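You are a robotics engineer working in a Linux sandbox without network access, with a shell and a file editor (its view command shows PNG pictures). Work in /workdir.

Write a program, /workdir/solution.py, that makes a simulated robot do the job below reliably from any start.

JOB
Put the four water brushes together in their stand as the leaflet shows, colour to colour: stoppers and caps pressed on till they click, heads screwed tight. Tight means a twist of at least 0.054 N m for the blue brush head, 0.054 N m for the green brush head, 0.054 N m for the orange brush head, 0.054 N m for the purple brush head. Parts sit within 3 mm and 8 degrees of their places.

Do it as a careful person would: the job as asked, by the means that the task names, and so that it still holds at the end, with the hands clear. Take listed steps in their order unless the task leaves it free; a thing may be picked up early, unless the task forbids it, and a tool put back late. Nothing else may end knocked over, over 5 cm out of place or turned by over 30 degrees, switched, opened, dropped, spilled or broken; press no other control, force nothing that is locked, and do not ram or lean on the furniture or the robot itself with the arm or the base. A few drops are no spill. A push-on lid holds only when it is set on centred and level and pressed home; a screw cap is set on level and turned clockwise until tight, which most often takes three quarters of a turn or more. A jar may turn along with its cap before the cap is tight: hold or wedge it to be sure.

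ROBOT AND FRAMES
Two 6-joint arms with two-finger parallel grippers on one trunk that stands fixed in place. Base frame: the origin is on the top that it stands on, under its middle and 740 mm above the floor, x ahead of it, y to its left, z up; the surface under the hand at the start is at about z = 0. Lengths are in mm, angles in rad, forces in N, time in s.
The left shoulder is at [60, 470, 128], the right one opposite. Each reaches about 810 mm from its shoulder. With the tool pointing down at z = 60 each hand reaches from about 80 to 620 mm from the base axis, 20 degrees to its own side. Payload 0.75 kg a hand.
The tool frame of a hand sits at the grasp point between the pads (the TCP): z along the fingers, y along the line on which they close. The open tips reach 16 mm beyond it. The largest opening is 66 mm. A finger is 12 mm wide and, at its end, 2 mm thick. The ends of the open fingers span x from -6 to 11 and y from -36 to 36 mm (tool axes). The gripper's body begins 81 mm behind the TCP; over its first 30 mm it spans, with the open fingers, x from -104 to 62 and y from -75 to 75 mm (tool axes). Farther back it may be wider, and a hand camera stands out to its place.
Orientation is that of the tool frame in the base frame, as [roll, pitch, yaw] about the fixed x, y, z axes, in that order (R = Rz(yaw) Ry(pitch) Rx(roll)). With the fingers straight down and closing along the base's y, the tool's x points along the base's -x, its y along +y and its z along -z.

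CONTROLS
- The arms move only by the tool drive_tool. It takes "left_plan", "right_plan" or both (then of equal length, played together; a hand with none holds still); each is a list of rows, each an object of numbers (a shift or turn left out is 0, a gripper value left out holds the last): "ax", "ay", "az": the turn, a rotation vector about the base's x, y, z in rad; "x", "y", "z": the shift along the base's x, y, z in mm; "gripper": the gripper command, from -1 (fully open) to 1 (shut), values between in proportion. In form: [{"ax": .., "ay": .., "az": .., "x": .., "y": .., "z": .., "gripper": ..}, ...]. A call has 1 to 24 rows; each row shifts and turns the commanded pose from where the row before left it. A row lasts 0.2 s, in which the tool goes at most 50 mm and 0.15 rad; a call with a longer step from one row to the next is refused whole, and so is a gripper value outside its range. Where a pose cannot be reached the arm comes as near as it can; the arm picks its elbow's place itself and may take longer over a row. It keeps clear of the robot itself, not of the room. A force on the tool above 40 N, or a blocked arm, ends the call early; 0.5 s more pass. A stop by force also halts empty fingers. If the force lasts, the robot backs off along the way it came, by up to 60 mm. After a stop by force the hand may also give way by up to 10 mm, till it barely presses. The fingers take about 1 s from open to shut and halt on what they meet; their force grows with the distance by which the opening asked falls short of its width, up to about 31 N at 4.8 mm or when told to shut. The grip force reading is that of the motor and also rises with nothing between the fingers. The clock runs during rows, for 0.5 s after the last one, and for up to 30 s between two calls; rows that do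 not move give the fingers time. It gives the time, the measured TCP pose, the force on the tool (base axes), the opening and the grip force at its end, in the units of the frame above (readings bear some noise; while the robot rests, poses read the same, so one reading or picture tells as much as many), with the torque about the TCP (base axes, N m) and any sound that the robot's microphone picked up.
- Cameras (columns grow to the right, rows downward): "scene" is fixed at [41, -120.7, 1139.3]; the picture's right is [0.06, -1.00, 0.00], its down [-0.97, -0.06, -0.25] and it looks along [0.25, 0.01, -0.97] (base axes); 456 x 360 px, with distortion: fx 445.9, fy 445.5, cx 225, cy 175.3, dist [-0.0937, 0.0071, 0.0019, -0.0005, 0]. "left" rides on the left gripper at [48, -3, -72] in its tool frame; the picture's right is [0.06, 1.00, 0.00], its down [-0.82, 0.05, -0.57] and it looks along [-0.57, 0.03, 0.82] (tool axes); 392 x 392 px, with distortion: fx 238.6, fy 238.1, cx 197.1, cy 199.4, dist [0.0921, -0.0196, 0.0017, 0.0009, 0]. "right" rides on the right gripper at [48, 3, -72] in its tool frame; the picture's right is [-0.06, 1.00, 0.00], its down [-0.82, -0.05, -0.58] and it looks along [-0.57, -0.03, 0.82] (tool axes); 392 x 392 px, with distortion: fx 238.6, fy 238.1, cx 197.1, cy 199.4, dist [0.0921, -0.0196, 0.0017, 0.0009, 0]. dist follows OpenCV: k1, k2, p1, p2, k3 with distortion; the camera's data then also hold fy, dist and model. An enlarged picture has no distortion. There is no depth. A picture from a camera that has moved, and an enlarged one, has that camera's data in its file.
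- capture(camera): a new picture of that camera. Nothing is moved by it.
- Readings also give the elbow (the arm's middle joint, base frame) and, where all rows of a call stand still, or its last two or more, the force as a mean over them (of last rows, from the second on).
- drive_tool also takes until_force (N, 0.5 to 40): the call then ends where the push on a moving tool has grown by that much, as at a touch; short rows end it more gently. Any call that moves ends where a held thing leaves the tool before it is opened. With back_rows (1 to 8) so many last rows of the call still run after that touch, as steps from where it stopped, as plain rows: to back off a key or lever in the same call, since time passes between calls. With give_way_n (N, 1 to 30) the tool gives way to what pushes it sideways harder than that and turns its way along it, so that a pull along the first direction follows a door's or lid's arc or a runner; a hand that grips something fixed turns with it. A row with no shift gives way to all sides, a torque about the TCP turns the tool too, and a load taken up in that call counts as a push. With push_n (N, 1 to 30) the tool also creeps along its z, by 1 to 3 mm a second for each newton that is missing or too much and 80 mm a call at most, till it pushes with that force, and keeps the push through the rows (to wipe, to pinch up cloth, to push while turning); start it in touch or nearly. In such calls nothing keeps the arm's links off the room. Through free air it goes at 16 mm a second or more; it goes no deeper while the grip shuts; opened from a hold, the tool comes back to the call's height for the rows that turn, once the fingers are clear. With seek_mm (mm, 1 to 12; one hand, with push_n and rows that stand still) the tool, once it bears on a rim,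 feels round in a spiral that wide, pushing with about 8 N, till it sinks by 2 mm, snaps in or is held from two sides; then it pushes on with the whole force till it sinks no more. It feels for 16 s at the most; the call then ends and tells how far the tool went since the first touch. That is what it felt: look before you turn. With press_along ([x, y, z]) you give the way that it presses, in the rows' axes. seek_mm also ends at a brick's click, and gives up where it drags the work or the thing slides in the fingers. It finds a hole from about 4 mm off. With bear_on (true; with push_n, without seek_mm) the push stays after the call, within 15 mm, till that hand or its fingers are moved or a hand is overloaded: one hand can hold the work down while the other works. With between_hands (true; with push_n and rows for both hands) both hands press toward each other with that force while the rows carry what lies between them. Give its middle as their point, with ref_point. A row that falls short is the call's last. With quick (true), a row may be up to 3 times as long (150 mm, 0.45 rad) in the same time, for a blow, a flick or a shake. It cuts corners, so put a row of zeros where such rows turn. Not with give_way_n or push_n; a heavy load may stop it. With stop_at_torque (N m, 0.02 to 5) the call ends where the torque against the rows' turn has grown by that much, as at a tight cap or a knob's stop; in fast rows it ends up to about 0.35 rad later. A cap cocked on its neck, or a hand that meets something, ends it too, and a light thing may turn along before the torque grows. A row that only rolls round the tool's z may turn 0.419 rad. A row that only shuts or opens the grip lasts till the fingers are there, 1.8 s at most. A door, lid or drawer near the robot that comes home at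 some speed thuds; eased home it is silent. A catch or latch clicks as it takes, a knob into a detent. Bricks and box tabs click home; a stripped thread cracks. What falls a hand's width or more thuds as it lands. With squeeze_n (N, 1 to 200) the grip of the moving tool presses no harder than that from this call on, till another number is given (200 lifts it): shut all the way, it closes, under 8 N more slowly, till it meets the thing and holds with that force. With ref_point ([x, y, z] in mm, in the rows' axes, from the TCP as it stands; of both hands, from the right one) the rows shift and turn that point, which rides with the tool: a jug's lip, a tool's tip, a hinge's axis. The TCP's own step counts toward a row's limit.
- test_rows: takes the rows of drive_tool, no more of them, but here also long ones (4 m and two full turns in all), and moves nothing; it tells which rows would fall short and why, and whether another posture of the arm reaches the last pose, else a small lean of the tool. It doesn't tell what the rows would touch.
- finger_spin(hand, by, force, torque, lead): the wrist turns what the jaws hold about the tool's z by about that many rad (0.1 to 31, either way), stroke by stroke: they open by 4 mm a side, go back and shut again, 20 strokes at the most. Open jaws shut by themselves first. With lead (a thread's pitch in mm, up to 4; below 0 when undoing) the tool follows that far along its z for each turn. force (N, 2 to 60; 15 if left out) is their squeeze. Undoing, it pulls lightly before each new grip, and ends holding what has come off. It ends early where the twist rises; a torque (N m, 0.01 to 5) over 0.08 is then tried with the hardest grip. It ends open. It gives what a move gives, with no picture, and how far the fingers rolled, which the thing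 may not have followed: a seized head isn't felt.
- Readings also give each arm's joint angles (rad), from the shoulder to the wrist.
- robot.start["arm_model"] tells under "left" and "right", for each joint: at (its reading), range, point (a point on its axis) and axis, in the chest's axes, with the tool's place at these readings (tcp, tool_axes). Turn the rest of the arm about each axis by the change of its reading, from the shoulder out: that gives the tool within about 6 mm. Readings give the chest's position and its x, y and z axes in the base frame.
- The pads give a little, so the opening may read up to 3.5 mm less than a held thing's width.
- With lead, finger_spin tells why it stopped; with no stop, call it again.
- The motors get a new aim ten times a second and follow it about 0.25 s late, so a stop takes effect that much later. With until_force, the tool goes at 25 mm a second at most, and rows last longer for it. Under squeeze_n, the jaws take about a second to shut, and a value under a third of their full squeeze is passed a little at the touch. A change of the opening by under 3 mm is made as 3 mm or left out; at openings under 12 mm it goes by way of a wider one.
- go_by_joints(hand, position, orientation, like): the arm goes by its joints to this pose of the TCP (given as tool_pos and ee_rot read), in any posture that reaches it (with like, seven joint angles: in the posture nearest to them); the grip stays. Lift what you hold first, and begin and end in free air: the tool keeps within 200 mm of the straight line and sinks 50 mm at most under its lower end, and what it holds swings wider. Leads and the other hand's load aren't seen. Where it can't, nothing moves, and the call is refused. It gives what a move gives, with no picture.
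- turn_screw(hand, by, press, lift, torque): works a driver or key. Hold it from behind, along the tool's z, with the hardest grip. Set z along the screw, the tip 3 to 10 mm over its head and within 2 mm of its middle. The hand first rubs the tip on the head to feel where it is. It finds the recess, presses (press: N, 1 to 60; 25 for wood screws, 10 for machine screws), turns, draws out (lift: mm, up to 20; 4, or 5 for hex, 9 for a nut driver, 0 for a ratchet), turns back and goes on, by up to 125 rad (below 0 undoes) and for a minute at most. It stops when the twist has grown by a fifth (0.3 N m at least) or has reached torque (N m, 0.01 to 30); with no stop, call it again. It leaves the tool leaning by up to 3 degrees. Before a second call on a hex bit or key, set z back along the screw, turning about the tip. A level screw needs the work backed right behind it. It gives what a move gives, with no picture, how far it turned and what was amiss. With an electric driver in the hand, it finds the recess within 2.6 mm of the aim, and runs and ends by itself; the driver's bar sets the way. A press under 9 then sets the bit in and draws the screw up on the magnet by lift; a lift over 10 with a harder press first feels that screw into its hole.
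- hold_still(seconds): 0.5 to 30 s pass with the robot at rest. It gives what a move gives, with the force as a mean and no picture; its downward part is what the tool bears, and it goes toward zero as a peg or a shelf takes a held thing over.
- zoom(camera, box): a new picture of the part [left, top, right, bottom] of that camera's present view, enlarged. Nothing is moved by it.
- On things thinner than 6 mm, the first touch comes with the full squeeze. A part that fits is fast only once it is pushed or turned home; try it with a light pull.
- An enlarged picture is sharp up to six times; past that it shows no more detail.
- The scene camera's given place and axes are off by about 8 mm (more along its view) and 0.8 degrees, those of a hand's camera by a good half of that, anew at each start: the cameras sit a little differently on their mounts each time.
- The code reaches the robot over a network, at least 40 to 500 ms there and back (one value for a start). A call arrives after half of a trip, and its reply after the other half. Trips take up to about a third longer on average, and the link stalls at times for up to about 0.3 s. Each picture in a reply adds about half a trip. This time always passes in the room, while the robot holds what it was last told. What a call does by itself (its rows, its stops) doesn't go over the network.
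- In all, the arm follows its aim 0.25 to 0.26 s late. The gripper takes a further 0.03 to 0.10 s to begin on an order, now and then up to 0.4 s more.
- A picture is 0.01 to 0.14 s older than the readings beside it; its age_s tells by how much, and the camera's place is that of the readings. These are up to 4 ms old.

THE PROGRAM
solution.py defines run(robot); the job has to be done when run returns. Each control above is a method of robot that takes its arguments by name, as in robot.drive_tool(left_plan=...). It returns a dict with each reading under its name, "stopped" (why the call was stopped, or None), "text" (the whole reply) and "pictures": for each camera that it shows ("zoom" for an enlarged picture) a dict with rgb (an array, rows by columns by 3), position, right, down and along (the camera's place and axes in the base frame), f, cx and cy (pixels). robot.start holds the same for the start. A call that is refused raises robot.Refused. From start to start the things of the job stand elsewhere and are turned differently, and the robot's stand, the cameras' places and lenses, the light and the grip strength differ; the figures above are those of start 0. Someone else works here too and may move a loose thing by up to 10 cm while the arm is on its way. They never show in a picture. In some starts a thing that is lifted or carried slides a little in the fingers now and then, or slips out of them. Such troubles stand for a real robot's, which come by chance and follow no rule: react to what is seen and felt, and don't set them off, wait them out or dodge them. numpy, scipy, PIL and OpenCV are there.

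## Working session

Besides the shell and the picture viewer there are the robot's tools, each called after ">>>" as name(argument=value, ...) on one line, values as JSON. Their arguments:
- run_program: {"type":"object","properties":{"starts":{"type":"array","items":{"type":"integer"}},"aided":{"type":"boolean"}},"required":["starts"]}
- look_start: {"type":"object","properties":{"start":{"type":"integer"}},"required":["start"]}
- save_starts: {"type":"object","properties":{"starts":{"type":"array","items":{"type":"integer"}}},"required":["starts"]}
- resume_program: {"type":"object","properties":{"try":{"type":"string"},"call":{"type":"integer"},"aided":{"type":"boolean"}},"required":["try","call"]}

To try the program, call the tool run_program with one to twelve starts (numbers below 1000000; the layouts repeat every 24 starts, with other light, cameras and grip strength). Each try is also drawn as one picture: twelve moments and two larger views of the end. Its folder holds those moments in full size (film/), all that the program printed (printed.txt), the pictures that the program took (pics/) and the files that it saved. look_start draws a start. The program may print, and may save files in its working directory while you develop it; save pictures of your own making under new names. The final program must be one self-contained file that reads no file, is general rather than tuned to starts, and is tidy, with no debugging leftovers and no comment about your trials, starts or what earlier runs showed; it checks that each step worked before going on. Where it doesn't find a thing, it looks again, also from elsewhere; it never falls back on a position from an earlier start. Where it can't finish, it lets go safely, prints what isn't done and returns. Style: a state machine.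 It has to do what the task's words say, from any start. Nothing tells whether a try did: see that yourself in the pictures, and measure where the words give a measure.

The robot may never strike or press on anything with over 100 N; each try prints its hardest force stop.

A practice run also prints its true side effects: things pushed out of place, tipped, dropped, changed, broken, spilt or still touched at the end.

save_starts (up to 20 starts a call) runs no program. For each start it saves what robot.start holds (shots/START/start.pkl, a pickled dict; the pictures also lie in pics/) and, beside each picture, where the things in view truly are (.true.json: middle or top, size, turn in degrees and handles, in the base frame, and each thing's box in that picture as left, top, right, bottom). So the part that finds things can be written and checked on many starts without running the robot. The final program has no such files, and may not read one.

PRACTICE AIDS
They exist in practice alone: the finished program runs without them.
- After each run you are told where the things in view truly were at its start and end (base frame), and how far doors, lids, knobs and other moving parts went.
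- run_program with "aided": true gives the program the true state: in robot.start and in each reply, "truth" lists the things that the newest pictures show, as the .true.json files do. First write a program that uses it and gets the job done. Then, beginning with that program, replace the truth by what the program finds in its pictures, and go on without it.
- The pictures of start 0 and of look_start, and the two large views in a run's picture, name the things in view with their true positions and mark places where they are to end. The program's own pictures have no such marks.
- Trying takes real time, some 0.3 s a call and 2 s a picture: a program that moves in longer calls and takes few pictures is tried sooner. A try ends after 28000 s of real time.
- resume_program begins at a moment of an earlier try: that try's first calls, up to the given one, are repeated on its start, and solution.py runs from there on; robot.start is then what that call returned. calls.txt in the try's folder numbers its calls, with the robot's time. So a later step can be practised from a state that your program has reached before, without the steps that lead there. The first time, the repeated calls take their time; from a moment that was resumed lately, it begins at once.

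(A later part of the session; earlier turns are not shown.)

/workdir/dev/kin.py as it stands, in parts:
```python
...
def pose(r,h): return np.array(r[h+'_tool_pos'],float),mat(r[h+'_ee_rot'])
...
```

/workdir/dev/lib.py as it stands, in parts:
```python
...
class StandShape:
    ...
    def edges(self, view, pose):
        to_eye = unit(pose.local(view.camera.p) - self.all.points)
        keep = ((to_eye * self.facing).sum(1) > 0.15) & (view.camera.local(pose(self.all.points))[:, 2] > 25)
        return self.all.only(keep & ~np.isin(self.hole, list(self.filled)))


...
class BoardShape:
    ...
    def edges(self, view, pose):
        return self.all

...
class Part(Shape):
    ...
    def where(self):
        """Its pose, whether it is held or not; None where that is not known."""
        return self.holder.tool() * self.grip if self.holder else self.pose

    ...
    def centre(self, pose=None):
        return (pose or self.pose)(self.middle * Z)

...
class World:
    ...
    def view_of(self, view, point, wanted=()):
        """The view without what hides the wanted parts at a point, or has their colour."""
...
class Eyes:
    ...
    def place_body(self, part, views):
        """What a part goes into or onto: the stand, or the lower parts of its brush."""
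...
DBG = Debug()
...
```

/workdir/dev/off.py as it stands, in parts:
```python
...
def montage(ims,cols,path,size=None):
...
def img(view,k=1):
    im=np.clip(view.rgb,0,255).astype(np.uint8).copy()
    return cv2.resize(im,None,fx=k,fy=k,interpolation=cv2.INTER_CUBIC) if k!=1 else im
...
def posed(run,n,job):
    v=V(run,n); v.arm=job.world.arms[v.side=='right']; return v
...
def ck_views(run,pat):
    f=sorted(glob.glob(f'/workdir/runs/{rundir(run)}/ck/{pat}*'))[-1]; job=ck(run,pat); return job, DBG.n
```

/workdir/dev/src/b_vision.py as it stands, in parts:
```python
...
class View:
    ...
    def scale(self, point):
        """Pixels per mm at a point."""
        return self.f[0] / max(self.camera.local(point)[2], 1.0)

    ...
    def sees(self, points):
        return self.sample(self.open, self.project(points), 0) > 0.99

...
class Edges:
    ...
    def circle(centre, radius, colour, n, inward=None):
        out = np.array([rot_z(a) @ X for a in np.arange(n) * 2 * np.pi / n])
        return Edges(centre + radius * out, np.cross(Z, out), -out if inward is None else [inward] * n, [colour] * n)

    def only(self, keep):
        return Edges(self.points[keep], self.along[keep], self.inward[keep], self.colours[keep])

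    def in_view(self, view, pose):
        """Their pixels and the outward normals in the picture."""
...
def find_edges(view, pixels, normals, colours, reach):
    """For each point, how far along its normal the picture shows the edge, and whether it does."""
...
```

```bash
cd /workdir/dev && cat >> off.py <<'EOF'
def draw_found(v,shape,pose,reach=2,k=1,im=None):
    im=img(v,k) if im is None else im
    e=shape.edges(v,pose)
    if len(e.points)==0: return im
    e=e.only(v.sees(pose(e.points)[None])[0])
    if len(e.points)==0: return im
    px,nr=e.in_view(v,pose); f,g=find_edges(v,px,nr,e.colours,reach*v.scale(pose(e.points.mean(0))))
    for p,n_,ff,gg in zip(px,nr,f,g):
        P=lambda q:tuple(((q+0.5)*k*16-8).round().astype(int))
        cv2.circle(im,P(p),14,(255,0,0) if gg else (255,255,0),-1,cv2.LINE_AA,4)
        if gg: cv2.circle(im,P(p+n_*ff),14,(0,255,0),-1,cv2.LINE_AA,4)
    return im
EOF
cat > t2.py <<'EOF'
from off import *
DBG.say=lambda *a:None
ims=[]
for s,c in ((1,'0641_RECOVER'),(3,'0840_RECOVER'),(6,'0633_RECOVER'),(7,'1071_RECOVER'),(11,'0126_RECOVER'),(12,'0496_RECOVER')):
    run=f'024_start{s}'; job,n=ck_views(run,c); vs=[posed(run,k,job) for k in (n-1,n)]; p=job.part; w=job.world
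    for v in vs: v.arm.motor=v.motor; v.arm.opening=v.d['opening']
    try: (job.eyes.measure_held if p.holder else job.eyes.measure_set)(p,vs)
    except Trouble as t: pass
    B=job.eyes.place_body(p,vs)
    for i,v in enumerate(vs):
        im=draw_found(w.view_of(v,p.centre(p.where()),[p]),p,p.where())
        ims.append(draw_found(B.views[i],B.shape,B.start,im=im))
montage(ims,4,'/workdir/my/m.png',392)
EOF
python3 t2.py
```

```text
(no output)
```

View /workdir/my/m.png

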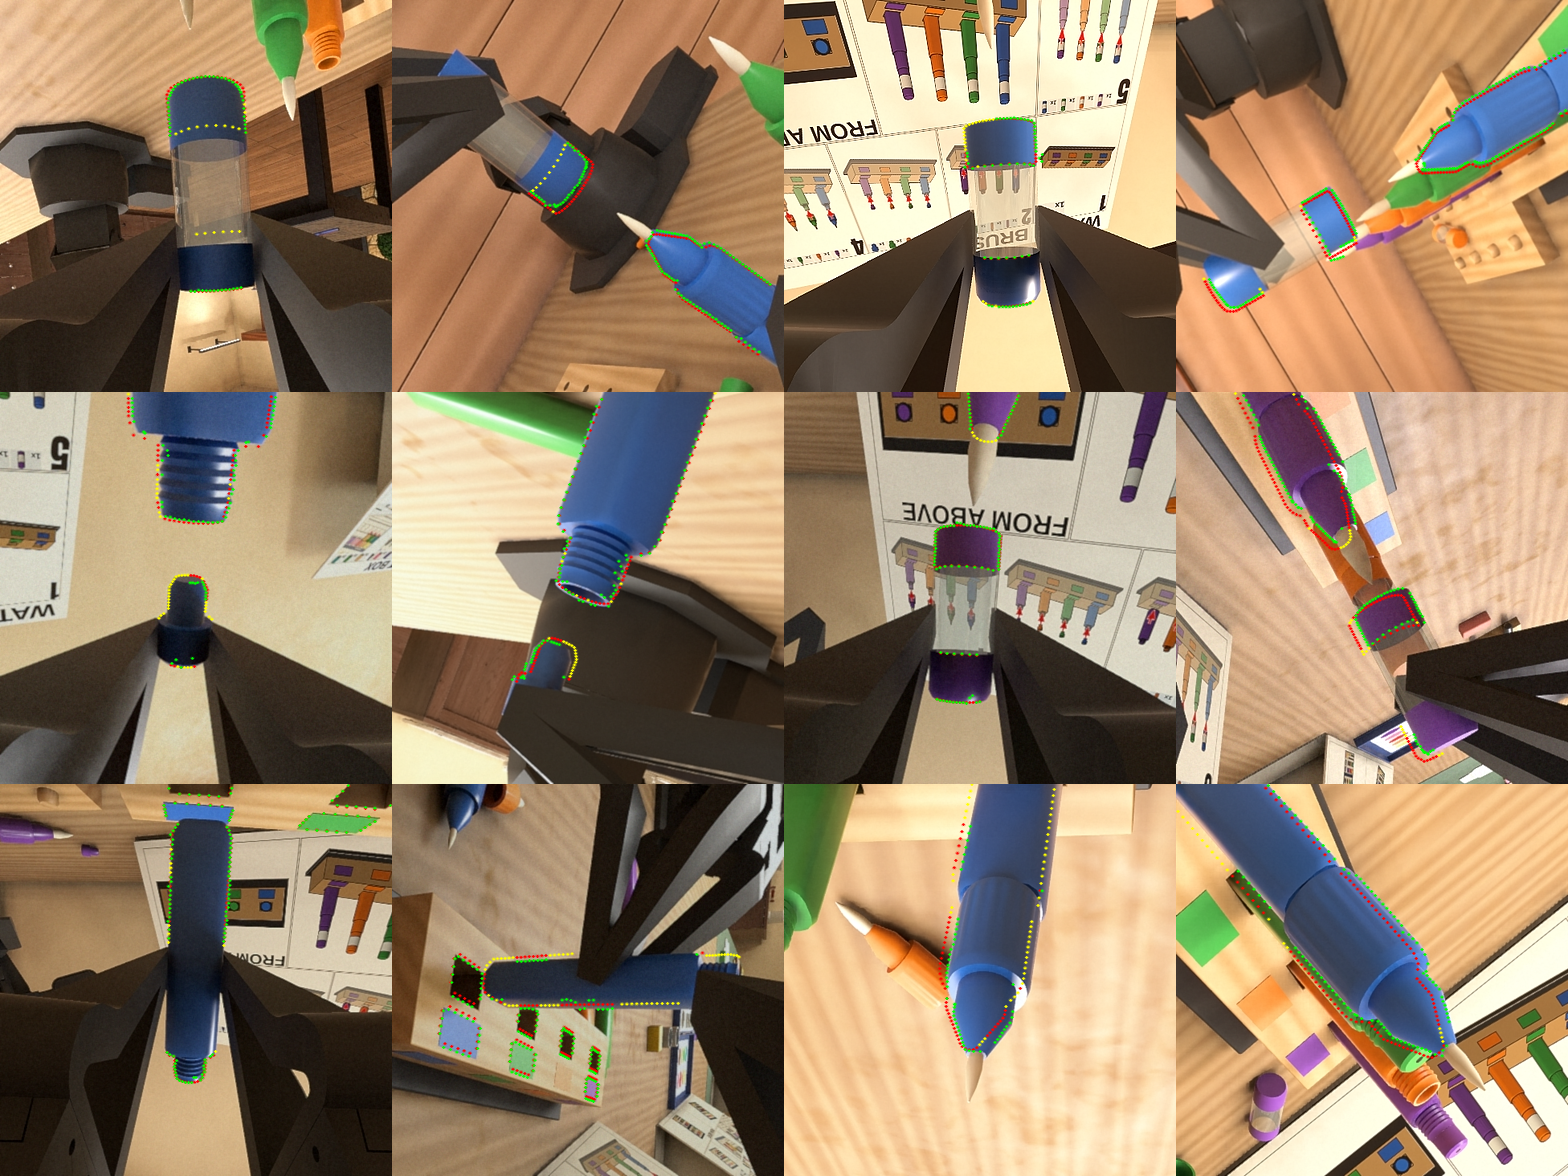

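```bash
cd /workdir; wc -l dev/src/*.py
```

```text
   195 dev/src/a_geometry.py
   244 dev/src/b_vision.py
   100 dev/src/c_stand.py
    81 dev/src/d2_furniture.py
   227 dev/src/d_parts.py
   182 dev/src/e_world.py
   375 dev/src/f_arm.py
   218 dev/src/g_plans.py
   299 dev/src/h_eyes.py
    61 dev/src/y_debug.py
   327 dev/src/z_job.py
  2309 total
```

```bash
cd /workdir/dev; cat src/a_geometry.py src/b_vision.py
```

```text
"""Puts four water brushes together in their stand.

Both arms first calibrate themselves on the stand and survey the table. Then each part is
picked up, turned upright, lined up by the hand camera, seated and checked, in the order of
the leaflet: barrels, stoppers, heads, caps. Lengths are in mm, angles in rad.
"""
import copy
import enum
import itertools
import numpy as np
import cv2
from scipy.optimize import least_squares
from scipy.spatial.transform import Rotation
import os, pickle, time  #DBG

# ---------------------------------------------------------------- geometry

X, Y, Z = np.eye(3)
rad = np.radians
norm = np.linalg.norm


def unit(v):
    return v / (norm(v, axis=-1, keepdims=True) + 1e-12)


def rot_x(a):
    c, s = np.cos(a), np.sin(a)
    return np.array([[1, 0, 0], [0, c, -s], [0, s, c]])


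def rot_y(a):
    c, s = np.cos(a), np.sin(a)
    return np.array([[c, 0, s], [0, 1, 0], [-s, 0, c]])


def rot_z(a):
    c, s = np.cos(a), np.sin(a)
    return np.array([[c, -s, 0], [s, c, 0], [0, 0, 1]])


def turn(v):
    return cv2.Rodrigues(np.array(v, float))[0]


def turn_of(R):
    return Rotation.from_matrix(R).as_rotvec()


def wrap(a):
    return (a + np.pi) % (2 * np.pi) - np.pi


def angle_between(a, b):
    return float(np.arccos(np.clip(unit(a) @ unit(b), -1, 1)))


def frame_along(z, x_hint):
    """Axes with the given z, and x as near as may be to the hint."""
    z = unit(np.asarray(z, float))
    y = np.cross(z, x_hint)
    y = unit(y if norm(y) > 1e-6 else np.cross(z, np.roll(x_hint, 1)))
    return np.column_stack([np.cross(y, z), y, z])


class Pose:
    """A rigid placement: axes R and origin p."""

    def __init__(self, R=None, p=(0, 0, 0)):
        self.R = np.eye(3) if R is None else R
        self.p = np.array(p, float)

    def __mul__(self, other):
        return Pose(self.R @ other.R, self.p + self.R @ other.p)

    def __call__(self, points):
        return np.asarray(points, float) @ self.R.T + self.p

    def inverse(self):
        return Pose(self.R.T, -self.p @ self.R)

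    def local(self, points):
        return (np.asarray(points, float) - self.p) @ self.R

    def shifted(self, shift):
        return Pose(self.R, self.p + shift)

    def nudged(self, step):
        """The pose after a shift (step[:3]) and a turn (step[3:]) in its own axes."""
        return Pose(self.R @ turn(step[3:]), self.p + self.R @ step[:3])

    def step_to(self, other):
        return np.r_[self.local(other.p), turn_of(self.R.T @ other.R)]

    @property
    def axis(self):
        return self.R[:, 2]


def flat_pose(x, y, yaw):
    return Pose(rot_z(yaw), (x, y, 0))


def yaw_of(pose):
    return float(np.arctan2(pose.R[1, 0], pose.R[0, 0]))


def pointing(azimuth, dip, roll=0.0):
    """Tool axes that point along an azimuth, dipped below level; at roll 0 the camera is below."""
    return rot_z(azimuth) @ rot_y(dip) @ rot_x(roll) @ rot_y(np.pi / 2)


class Chain:
    """Kinematics of one six-joint arm."""
    UPPER = np.array([59.55, 0, 300.0])
    FORE = 300.0
    HAND = 199.75
    TOOL = rot_y(np.pi / 2)
    MASS = (0.9, 0.75, 0.9)

    def __init__(self, model, chest):
        keep = [0, 1, 3, 4, 5, 6]
        self.low, self.high = np.array(model["range"], float)[keep].T
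        self.shoulder = np.array(model["point"][1], float) + [0, 0, round(chest[2])]
        mirror = np.sign(model["axis"][0][2])
        self.sign = np.array([mirror, 1, 1, mirror, 1, mirror])

    def links(self, q):
        """The tool's pose, a point on each joint's axis, and the axes."""
        q = q * self.sign
        waist = rot_z(q[0])
        upper = waist @ rot_y(q[1])
        fore = upper @ rot_y(q[2] - np.pi / 2)
        rolled = fore @ rot_x(q[3])
        hand = rolled @ rot_y(q[4]) @ rot_x(q[5])
        elbow = self.shoulder + upper @ self.UPPER
        wrist = elbow + fore[:, 0] * self.FORE
        points = np.array([self.shoulder, self.shoulder, elbow, wrist, wrist, wrist])
        axes = np.array([Z, waist[:, 1], waist[:, 1], fore[:, 0], rolled[:, 1], hand[:, 0]])
        return Pose(hand @ self.TOOL, wrist + hand[:, 0] * self.HAND), points, axes * self.sign[:, None]

    def forward(self, q):
        return self.links(q)[0]

    def jacobian(self, q):
        tool, points, axes = self.links(q)
        return np.vstack([np.cross(axes, tool.p - points).T, axes.T])

    def weight_torque(self, q):
        """What the arm's own weight puts on each joint, in N m."""
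        tool, points, axes = self.links(q)
        shoulder, elbow, wrist = points[1:4]
        centres = (shoulder + 0.75 * (elbow - shoulder), (elbow + wrist) / 2, wrist + 85 * tool.axis)
        torque = np.zeros(6)
        for mass, centre, n in zip(self.MASS, centres, (2, 3, 6)):
            arm = centre - points[:n]
            torque[:n] += 0.00981 * mass * (axes[:n, 1] * arm[:, 0] - axes[:n, 0] * arm[:, 1])
        return torque

    def inverse(self, tool):
        """Both wrist solutions, or none where the pose is out of reach."""
        w = tool.p - tool.axis * self.HAND - self.shoulder
        out, reach, upper = np.hypot(w[0], w[1]), norm(w), norm(self.UPPER)
        if not 60 < reach < upper + self.FORE - 0.01:
            return []
        waist = np.arctan2(w[1], w[0])
        rise = np.arctan2(w[2], out) + np.arccos((upper ** 2 + reach ** 2 - self.FORE ** 2) / (2 * upper * reach))
        lean = np.arctan2(self.UPPER[2], self.UPPER[0]) - rise
        dip = np.arctan2(upper * np.sin(rise) - w[2], out - upper * np.cos(rise))
        M = (rot_z(waist) @ rot_y(dip)).T @ tool.R @ self.TOOL.T
        bend = np.arccos(np.clip(M[0, 0], -1, 1))
        return [self.sign * [waist, lean, dip - lean + np.pi / 2, np.arctan2(s * M[1, 0], -s * M[2, 0]),
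                             s * bend, np.arctan2(s * M[0, 1], s * M[0, 2])] for s in (1, -1)]

    def room(self, q):
        """How far the joints are from their nearest end."""
        return float(min((q - self.low).min(), (self.high - q).min()))

    def postures(self, tool, margin=0.1):
        return [q for q in self.inverse(tool) if self.room(q) > margin and q[2] > 0.42]

    def nearest(self, tool, near):
        found = [near + wrap(q - near) for q in self.inverse(tool)]
        return min(found, key=lambda q: np.abs(q - near).sum()) if found else None

    def blend(self, tool, q_read, trust):
        """Joint angles that agree best with a pose reading and with angles known to within trust."""
        q = q_read.copy()
        weight = np.repeat([1 / 0.15, 1 / 0.001], 3)
        for _ in range(2):
            now = self.forward(q)
            miss = np.r_[tool.p - now.p, turn_of(tool.R @ now.R.T)]
            A = np.vstack([self.jacobian(q) * weight[:, None], np.eye(6) / trust])
            q = q + np.linalg.lstsq(A, np.r_[miss * weight, (q_read - q) / trust], rcond=None)[0]
        return q


# ---------------------------------------------------------------- pictures

COLOURS = ("blue", "green", "orange", "purple")
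DARK, LIGHT, PAPER = "dark", "light", "paper"


def likeness(rgb, colour):
    """How much pixels look like a colour: about 0 for wood and 1 for the colour itself."""
    r, g, b = (np.log(rgb[..., i] + 10.0) for i in range(3))
    if colour == "blue":
        value = np.minimum(0.35 - 1.2 * (r - g), 0.45 - 1.2 * (g - b))
    elif colour == "green":
        value = np.minimum(0.27 - 1.05 * (r - g), 0.1 + 1.5 * (g - b))
    elif colour == "purple":
        value = np.minimum(0.35 - 0.97 * (g - b), 0.1 + 1.7 * (r - g))
    elif colour == "orange":
        value = np.minimum((0.25 * rgb[..., 0] + 0.5 * rgb[..., 1] - rgb[..., 2] - 15) / 45, 5 * (r - g))
    elif colour == PAPER:
        value = np.minimum(1.3 - 3.5 * np.abs(r - g) - 1.2 * np.abs(g - b - 0.1), 1.5 * (g - 3.9))
    else:
        return r * (-0.8 if colour == DARK else 1.6)
    return np.clip(value, -0.1, 1.2)


def finger_outline(opening):
    """Corners of the two fingers in the tool frame."""
    levels = ((16, -2, 7, 2), (0, -8, 11, 10), (-20, -17, 21, 19), (-38, -25, 31, 26), (-62, -22, 27, 27))
    return [np.array([(x, side * (opening / 2 + y), z) for z, back, front, thick in levels
                      for x in (back, front) for y in (0, thick)], float) for side in (1, -1)]


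class View:
    """A picture without distortion, with the place of its camera."""

    def __init__(self, picture, camera, tool, opening):
        self.rgb = np.asarray(picture["rgb"], np.float32)
        self.f = np.array([picture["f"], picture.get("fy", picture["f"])], float)
        self.centre = np.array([picture["cx"], picture["cy"]], float)
        self.size = np.array(self.rgb.shape[1::-1])
        self.camera, self.tool = camera, tool
        self.maps = {}
        self.open = np.ones(self.rgb.shape[:2], np.float32)
        for finger in finger_outline(opening):
            self.hide(tool(finger), 1.0)

    def project(self, points):
        local = self.camera.local(points)
        return local[..., :2] / np.maximum(local[..., 2:], 1.0) * self.f + self.centre

    def rays(self, pixels):
        flat = (np.asarray(pixels, float) - self.centre) / self.f
        return unit(np.concatenate([flat, np.ones_like(flat[..., :1])], -1)) @ self.camera.R.T

    def on_level(self, pixels, height):
        rays = self.rays(pixels)
        return self.camera.p + rays * (height - self.camera.p[2]) / np.minimum(rays[..., 2:], -1e-3)

    def scale(self, point):
        """Pixels per mm at a point."""
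        return self.f[0] / max(self.camera.local(point)[2], 1.0)

    def hull(self, points):
        """The outline of a convex thing, cut off just ahead of the camera."""
        depth = self.camera.local(points)[:, 2] - 15
        front, back = points[depth > 0], points[depth <= 0]
        t = (depth[depth > 0, None] / (depth[depth > 0, None] - depth[depth <= 0]))[..., None]
        cuts = (front[:, None] * (1 - t) + back * t).reshape(-1, 3)
        return cv2.convexHull(np.clip(self.project(np.vstack([front, cuts])), -3e4, 3e4).round().astype(np.int32))

    def hide(self, corners, margin):
        """Marks what lies behind a convex thing as not seen."""
        depth = self.camera.local(corners)[:, 2]
        if depth.max() > 20:
            hull = self.hull(corners)
            cv2.fillConvexPoly(self.open, hull, 0)
            cv2.polylines(self.open, [hull], True, 0, max(1, int(2 * margin * self.f[0] / max(depth.mean(), 60))))

    def without(self, things, margin=0.7):
        """A copy in which what lies behind the given convex things is not seen."""
        view = copy.copy(self)
        view.open = self.open.copy()
        for corners in things:
            view.hide(corners, margin)
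        return view

    def sample(self, image, pixels, border=None):
        grid = np.clip(pixels, -1e3, 1e4).reshape(-1, pixels.shape[-2], 2).astype(np.float32)
        mode = cv2.BORDER_REPLICATE if border is None else cv2.BORDER_CONSTANT
        out = [cv2.remap(image, grid[i:i + 30000], None, cv2.INTER_LINEAR, borderMode=mode, borderValue=border or 0)
               for i in range(0, len(grid), 30000)]
        return np.concatenate(out).reshape(pixels.shape[:-1] + image.shape[2:])

    def sees(self, points):
        return self.sample(self.open, self.project(points), 0) > 0.99

    def map(self, colour):
        if colour not in self.maps:
            self.maps[colour] = likeness(cv2.GaussianBlur(self.rgb, (0, 0), 0.7), colour).astype(np.float32)
        return self.maps[colour]


class Edges:
    """Points on a thing's edges, in its own frame, each with the edge's direction, the way to its
    inner side, and the colour that this side has."""

    def __init__(self, points, along, inward, colours):
        self.points, self.along, self.inward = (np.array(a, float).reshape(-1, 3) for a in (points, along, inward))
        self.colours = np.array(colours)

    @staticmethod
    def joined(many):
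        return Edges(*(np.concatenate([getattr(e, name) for e in many]) for name in ("points", "along", "inward", "colours")))

    @staticmethod
    def line(a, b, inward, colour, n):
        a, b = np.array(a, float), np.array(b, float)
        return Edges(np.linspace(a, b, n + 2)[1:-1], [unit(b - a)] * n, [inward] * n, [colour] * n)

    @staticmethod
    def circle(centre, radius, colour, n, inward=None):
        out = np.array([rot_z(a) @ X for a in np.arange(n) * 2 * np.pi / n])
        return Edges(centre + radius * out, np.cross(Z, out), -out if inward is None else [inward] * n, [colour] * n)

    def only(self, keep):
        return Edges(self.points[keep], self.along[keep], self.inward[keep], self.colours[keep])

    def in_view(self, view, pose):
        """Their pixels and the outward normals in the picture."""
        pixels = view.project(pose(self.points))
        along = unit(view.project(pose(self.points + 0.05 * self.along)) - pixels)
        normals = np.column_stack([along[:, 1], -along[:, 0]])
        inward = view.project(pose(self.points + 0.05 * self.inward)) - pixels
        return pixels, normals * np.where((inward * normals).sum(1) > 0, -1, 1)[:, None]


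def find_edges(view, pixels, normals, colours, reach):
    """For each point, how far along its normal the picture shows the edge, and whether it does."""
    step, half = 0.5, 4
    n = int(np.ceil(reach / step)) + 2 * half
    offsets = np.arange(-n, n + 1) * step
    places = pixels[:, None] + normals[:, None] * offsets[None, :, None]
    profile = view.sample(view.rgb, places)
    value = np.zeros(profile.shape[:2])
    for colour in set(colours):
        value[colours == colour] = likeness(profile[colours == colour], colour)
    total = np.cumsum(value, 1)
    at = np.arange(2 * half, len(offsets) - 2 * half)
    drop = ((total[:, at - 1] - total[:, at - half - 2]) - (total[:, at + half + 1] - total[:, at])) / (half + 1)
    best = np.argmax(drop * (1 - 0.25 * (offsets[at] / reach) ** 2), 1)
    rows, k = np.arange(len(pixels)), at[best]
    window = profile[rows[:, None], k[:, None] + np.arange(-half - 1, half + 2)]
    inner, outer = window[:, :2].mean(1), window[:, -2:].mean(1)
    contrast = inner - outer
    share = np.einsum("nkc,nc->nk", window[:, 1:-1] - outer[:, None], contrast) / ((contrast ** 2).sum(1)[:, None] + 1)
    share = np.clip(share, -0.1, 1.1)
    found = offsets[k] + step * (share.sum(1) - half - 0.5)
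    seen = view.sample(view.open, (pixels + normals * found[:, None])[None], 0)[0] > 0.99
    return found, seen & (drop[rows, best] > 0.17)


class Fit:
    """A fitted pose, the share of the edge points in view that agree with it, and their number."""

    def __init__(self, pose, share=0.0, count=0, information=None):
        self.pose, self.share, self.count, self.information = pose, share, count, information


class Body:
    """A shape to be fitted: the views of it, the pose to start from, and how far it may be from a prior
    pose (a 6 x 6 covariance or six deviations, in its own axes)."""

    def __init__(self, shape, views, start, spread, prior=None):
        spread = np.asarray(spread, float)
        self.shape, self.views, self.start, self.prior = shape, views, start, prior or start
        self.stiffness = np.linalg.inv(spread) if spread.ndim == 2 else np.diag(spread ** -2.0)


def edge_equations(shape, view, pose, reach):
    """How many edge points are in view, and for those that are found: their slopes against the pose, a
    sideways shift of the camera and a swelling of the outline, their misses, and the width allowed."""
    edges = shape.edges(view, pose)
    if len(edges.points):
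        edges = edges.only(view.sees(pose(edges.points)[None])[0])
    if len(edges.points) == 0:
        return 0, np.zeros((0, 11))
    scale = view.scale(pose(edges.points.mean(0)))
    pixels, normals = edges.in_view(view, pose)
    found, good = find_edges(view, pixels, normals, edges.colours, max(2.0, reach * scale))
    steps = np.diag([0.01] * 3 + [1e-4] * 3)
    slopes = [((view.project(pose.nudged(s)(edges.points)) - pixels) * normals).sum(1) / s.sum() for s in steps]
    swell, width = (np.full(len(found), v) for v in (0.25 + 0.05 * scale, max(0.45, 0.22 * reach * scale)))
    return len(found), np.column_stack([*slopes, -scale * normals, swell, found, width])[good] / (0.8 + 0.08 * scale)


def fit_together(bodies, reaches, slacks):
    """Moves shapes till their edges lie on those in the same views; returns a fit for each.

    reaches: how far from a shape an edge is sought, in mm, round by round.
    slacks: for each view, how far its camera may be off sideways; that is fitted along.
    """
    n, poses, fits = 6 * len(bodies), [body.start for body in bodies], []
    stiffness, errors = np.eye(n + 3 * len(slacks)), np.zeros((len(slacks), 3))
    for i, body in enumerate(bodies):
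        stiffness[6 * i:6 * i + 6, 6 * i:6 * i + 6] = body.stiffness
    for reach in reaches:
        blocks, totals = [], np.zeros(len(bodies))
        for (i, body), (k, slack) in itertools.product(enumerate(bodies), enumerate(slacks)):
            view = copy.copy(body.views[k])
            view.camera = view.camera.shifted(view.camera.R[:, :2] @ errors[k, :2] * slack)
            count, rows = edge_equations(body.shape, view, poses[i], reach)
            block = np.zeros((len(rows), len(stiffness) + 3))
            block[:, 6 * i:6 * i + 6], block[:, n + 3 * k:n + 3 * k + 3] = rows[:, :6], rows[:, 6:9] * [slack, slack, 1]
            block[:, -3:-1], block[:, -1] = rows[:, 9:], i
            blocks.append(block)
            totals[i] += count
        table = np.vstack(blocks)
        if len(table) < 8:
            return [Fit(pose) for pose in poses]
        J, (miss, width, owner) = table[:, :-3], table[:, -3:].T
        pull = np.concatenate([pose.step_to(body.prior) for pose, body in zip(poses, bodies)] + [-errors.ravel()])
        step = np.zeros(len(pull))
        for widen in (3, 2, 1.4, 1, 1, 1):
            weight = 1 / (1 + ((miss - J @ step) / (widen * width)) ** 2) ** 1.5
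            information = J.T @ (J * weight[:, None])
            step = np.linalg.solve(information + stiffness, J.T @ (weight * miss) + stiffness @ pull)
        errors += step[n:].reshape(-1, 3) * [1, 1, 0]
        poses = [pose.nudged(step[6 * i:6 * i + 6]) for i, pose in enumerate(poses)]
        counts = np.bincount(owner[np.abs(miss - J @ step) < 1.0].astype(int), minlength=len(bodies))
        fits = [Fit(pose, count / max(total, 1), count, information[:6, :6]) for pose, count, total in zip(poses, counts, totals)]
        DBG.slack = errors[:, :2] * np.array(slacks)[:, None]  #DBG
    return fits


def fit_pose(shape, views, start, spread, reaches):
    """Fits one shape; the last view counts as exact."""
    return fit_together([Body(shape, views, start, spread)], reaches, [1.0] * (len(views) - 1) + [0.0])[0]


def blobs(mask, least):
    """Pixel lists of the patches in a mask."""
    count, labels, stats, _ = cv2.connectedComponentsWithStats(mask.astype(np.uint8))
    return [np.argwhere(labels == i)[:, ::-1].astype(float) for i in range(1, count) if stats[i, 4] >= least]
```

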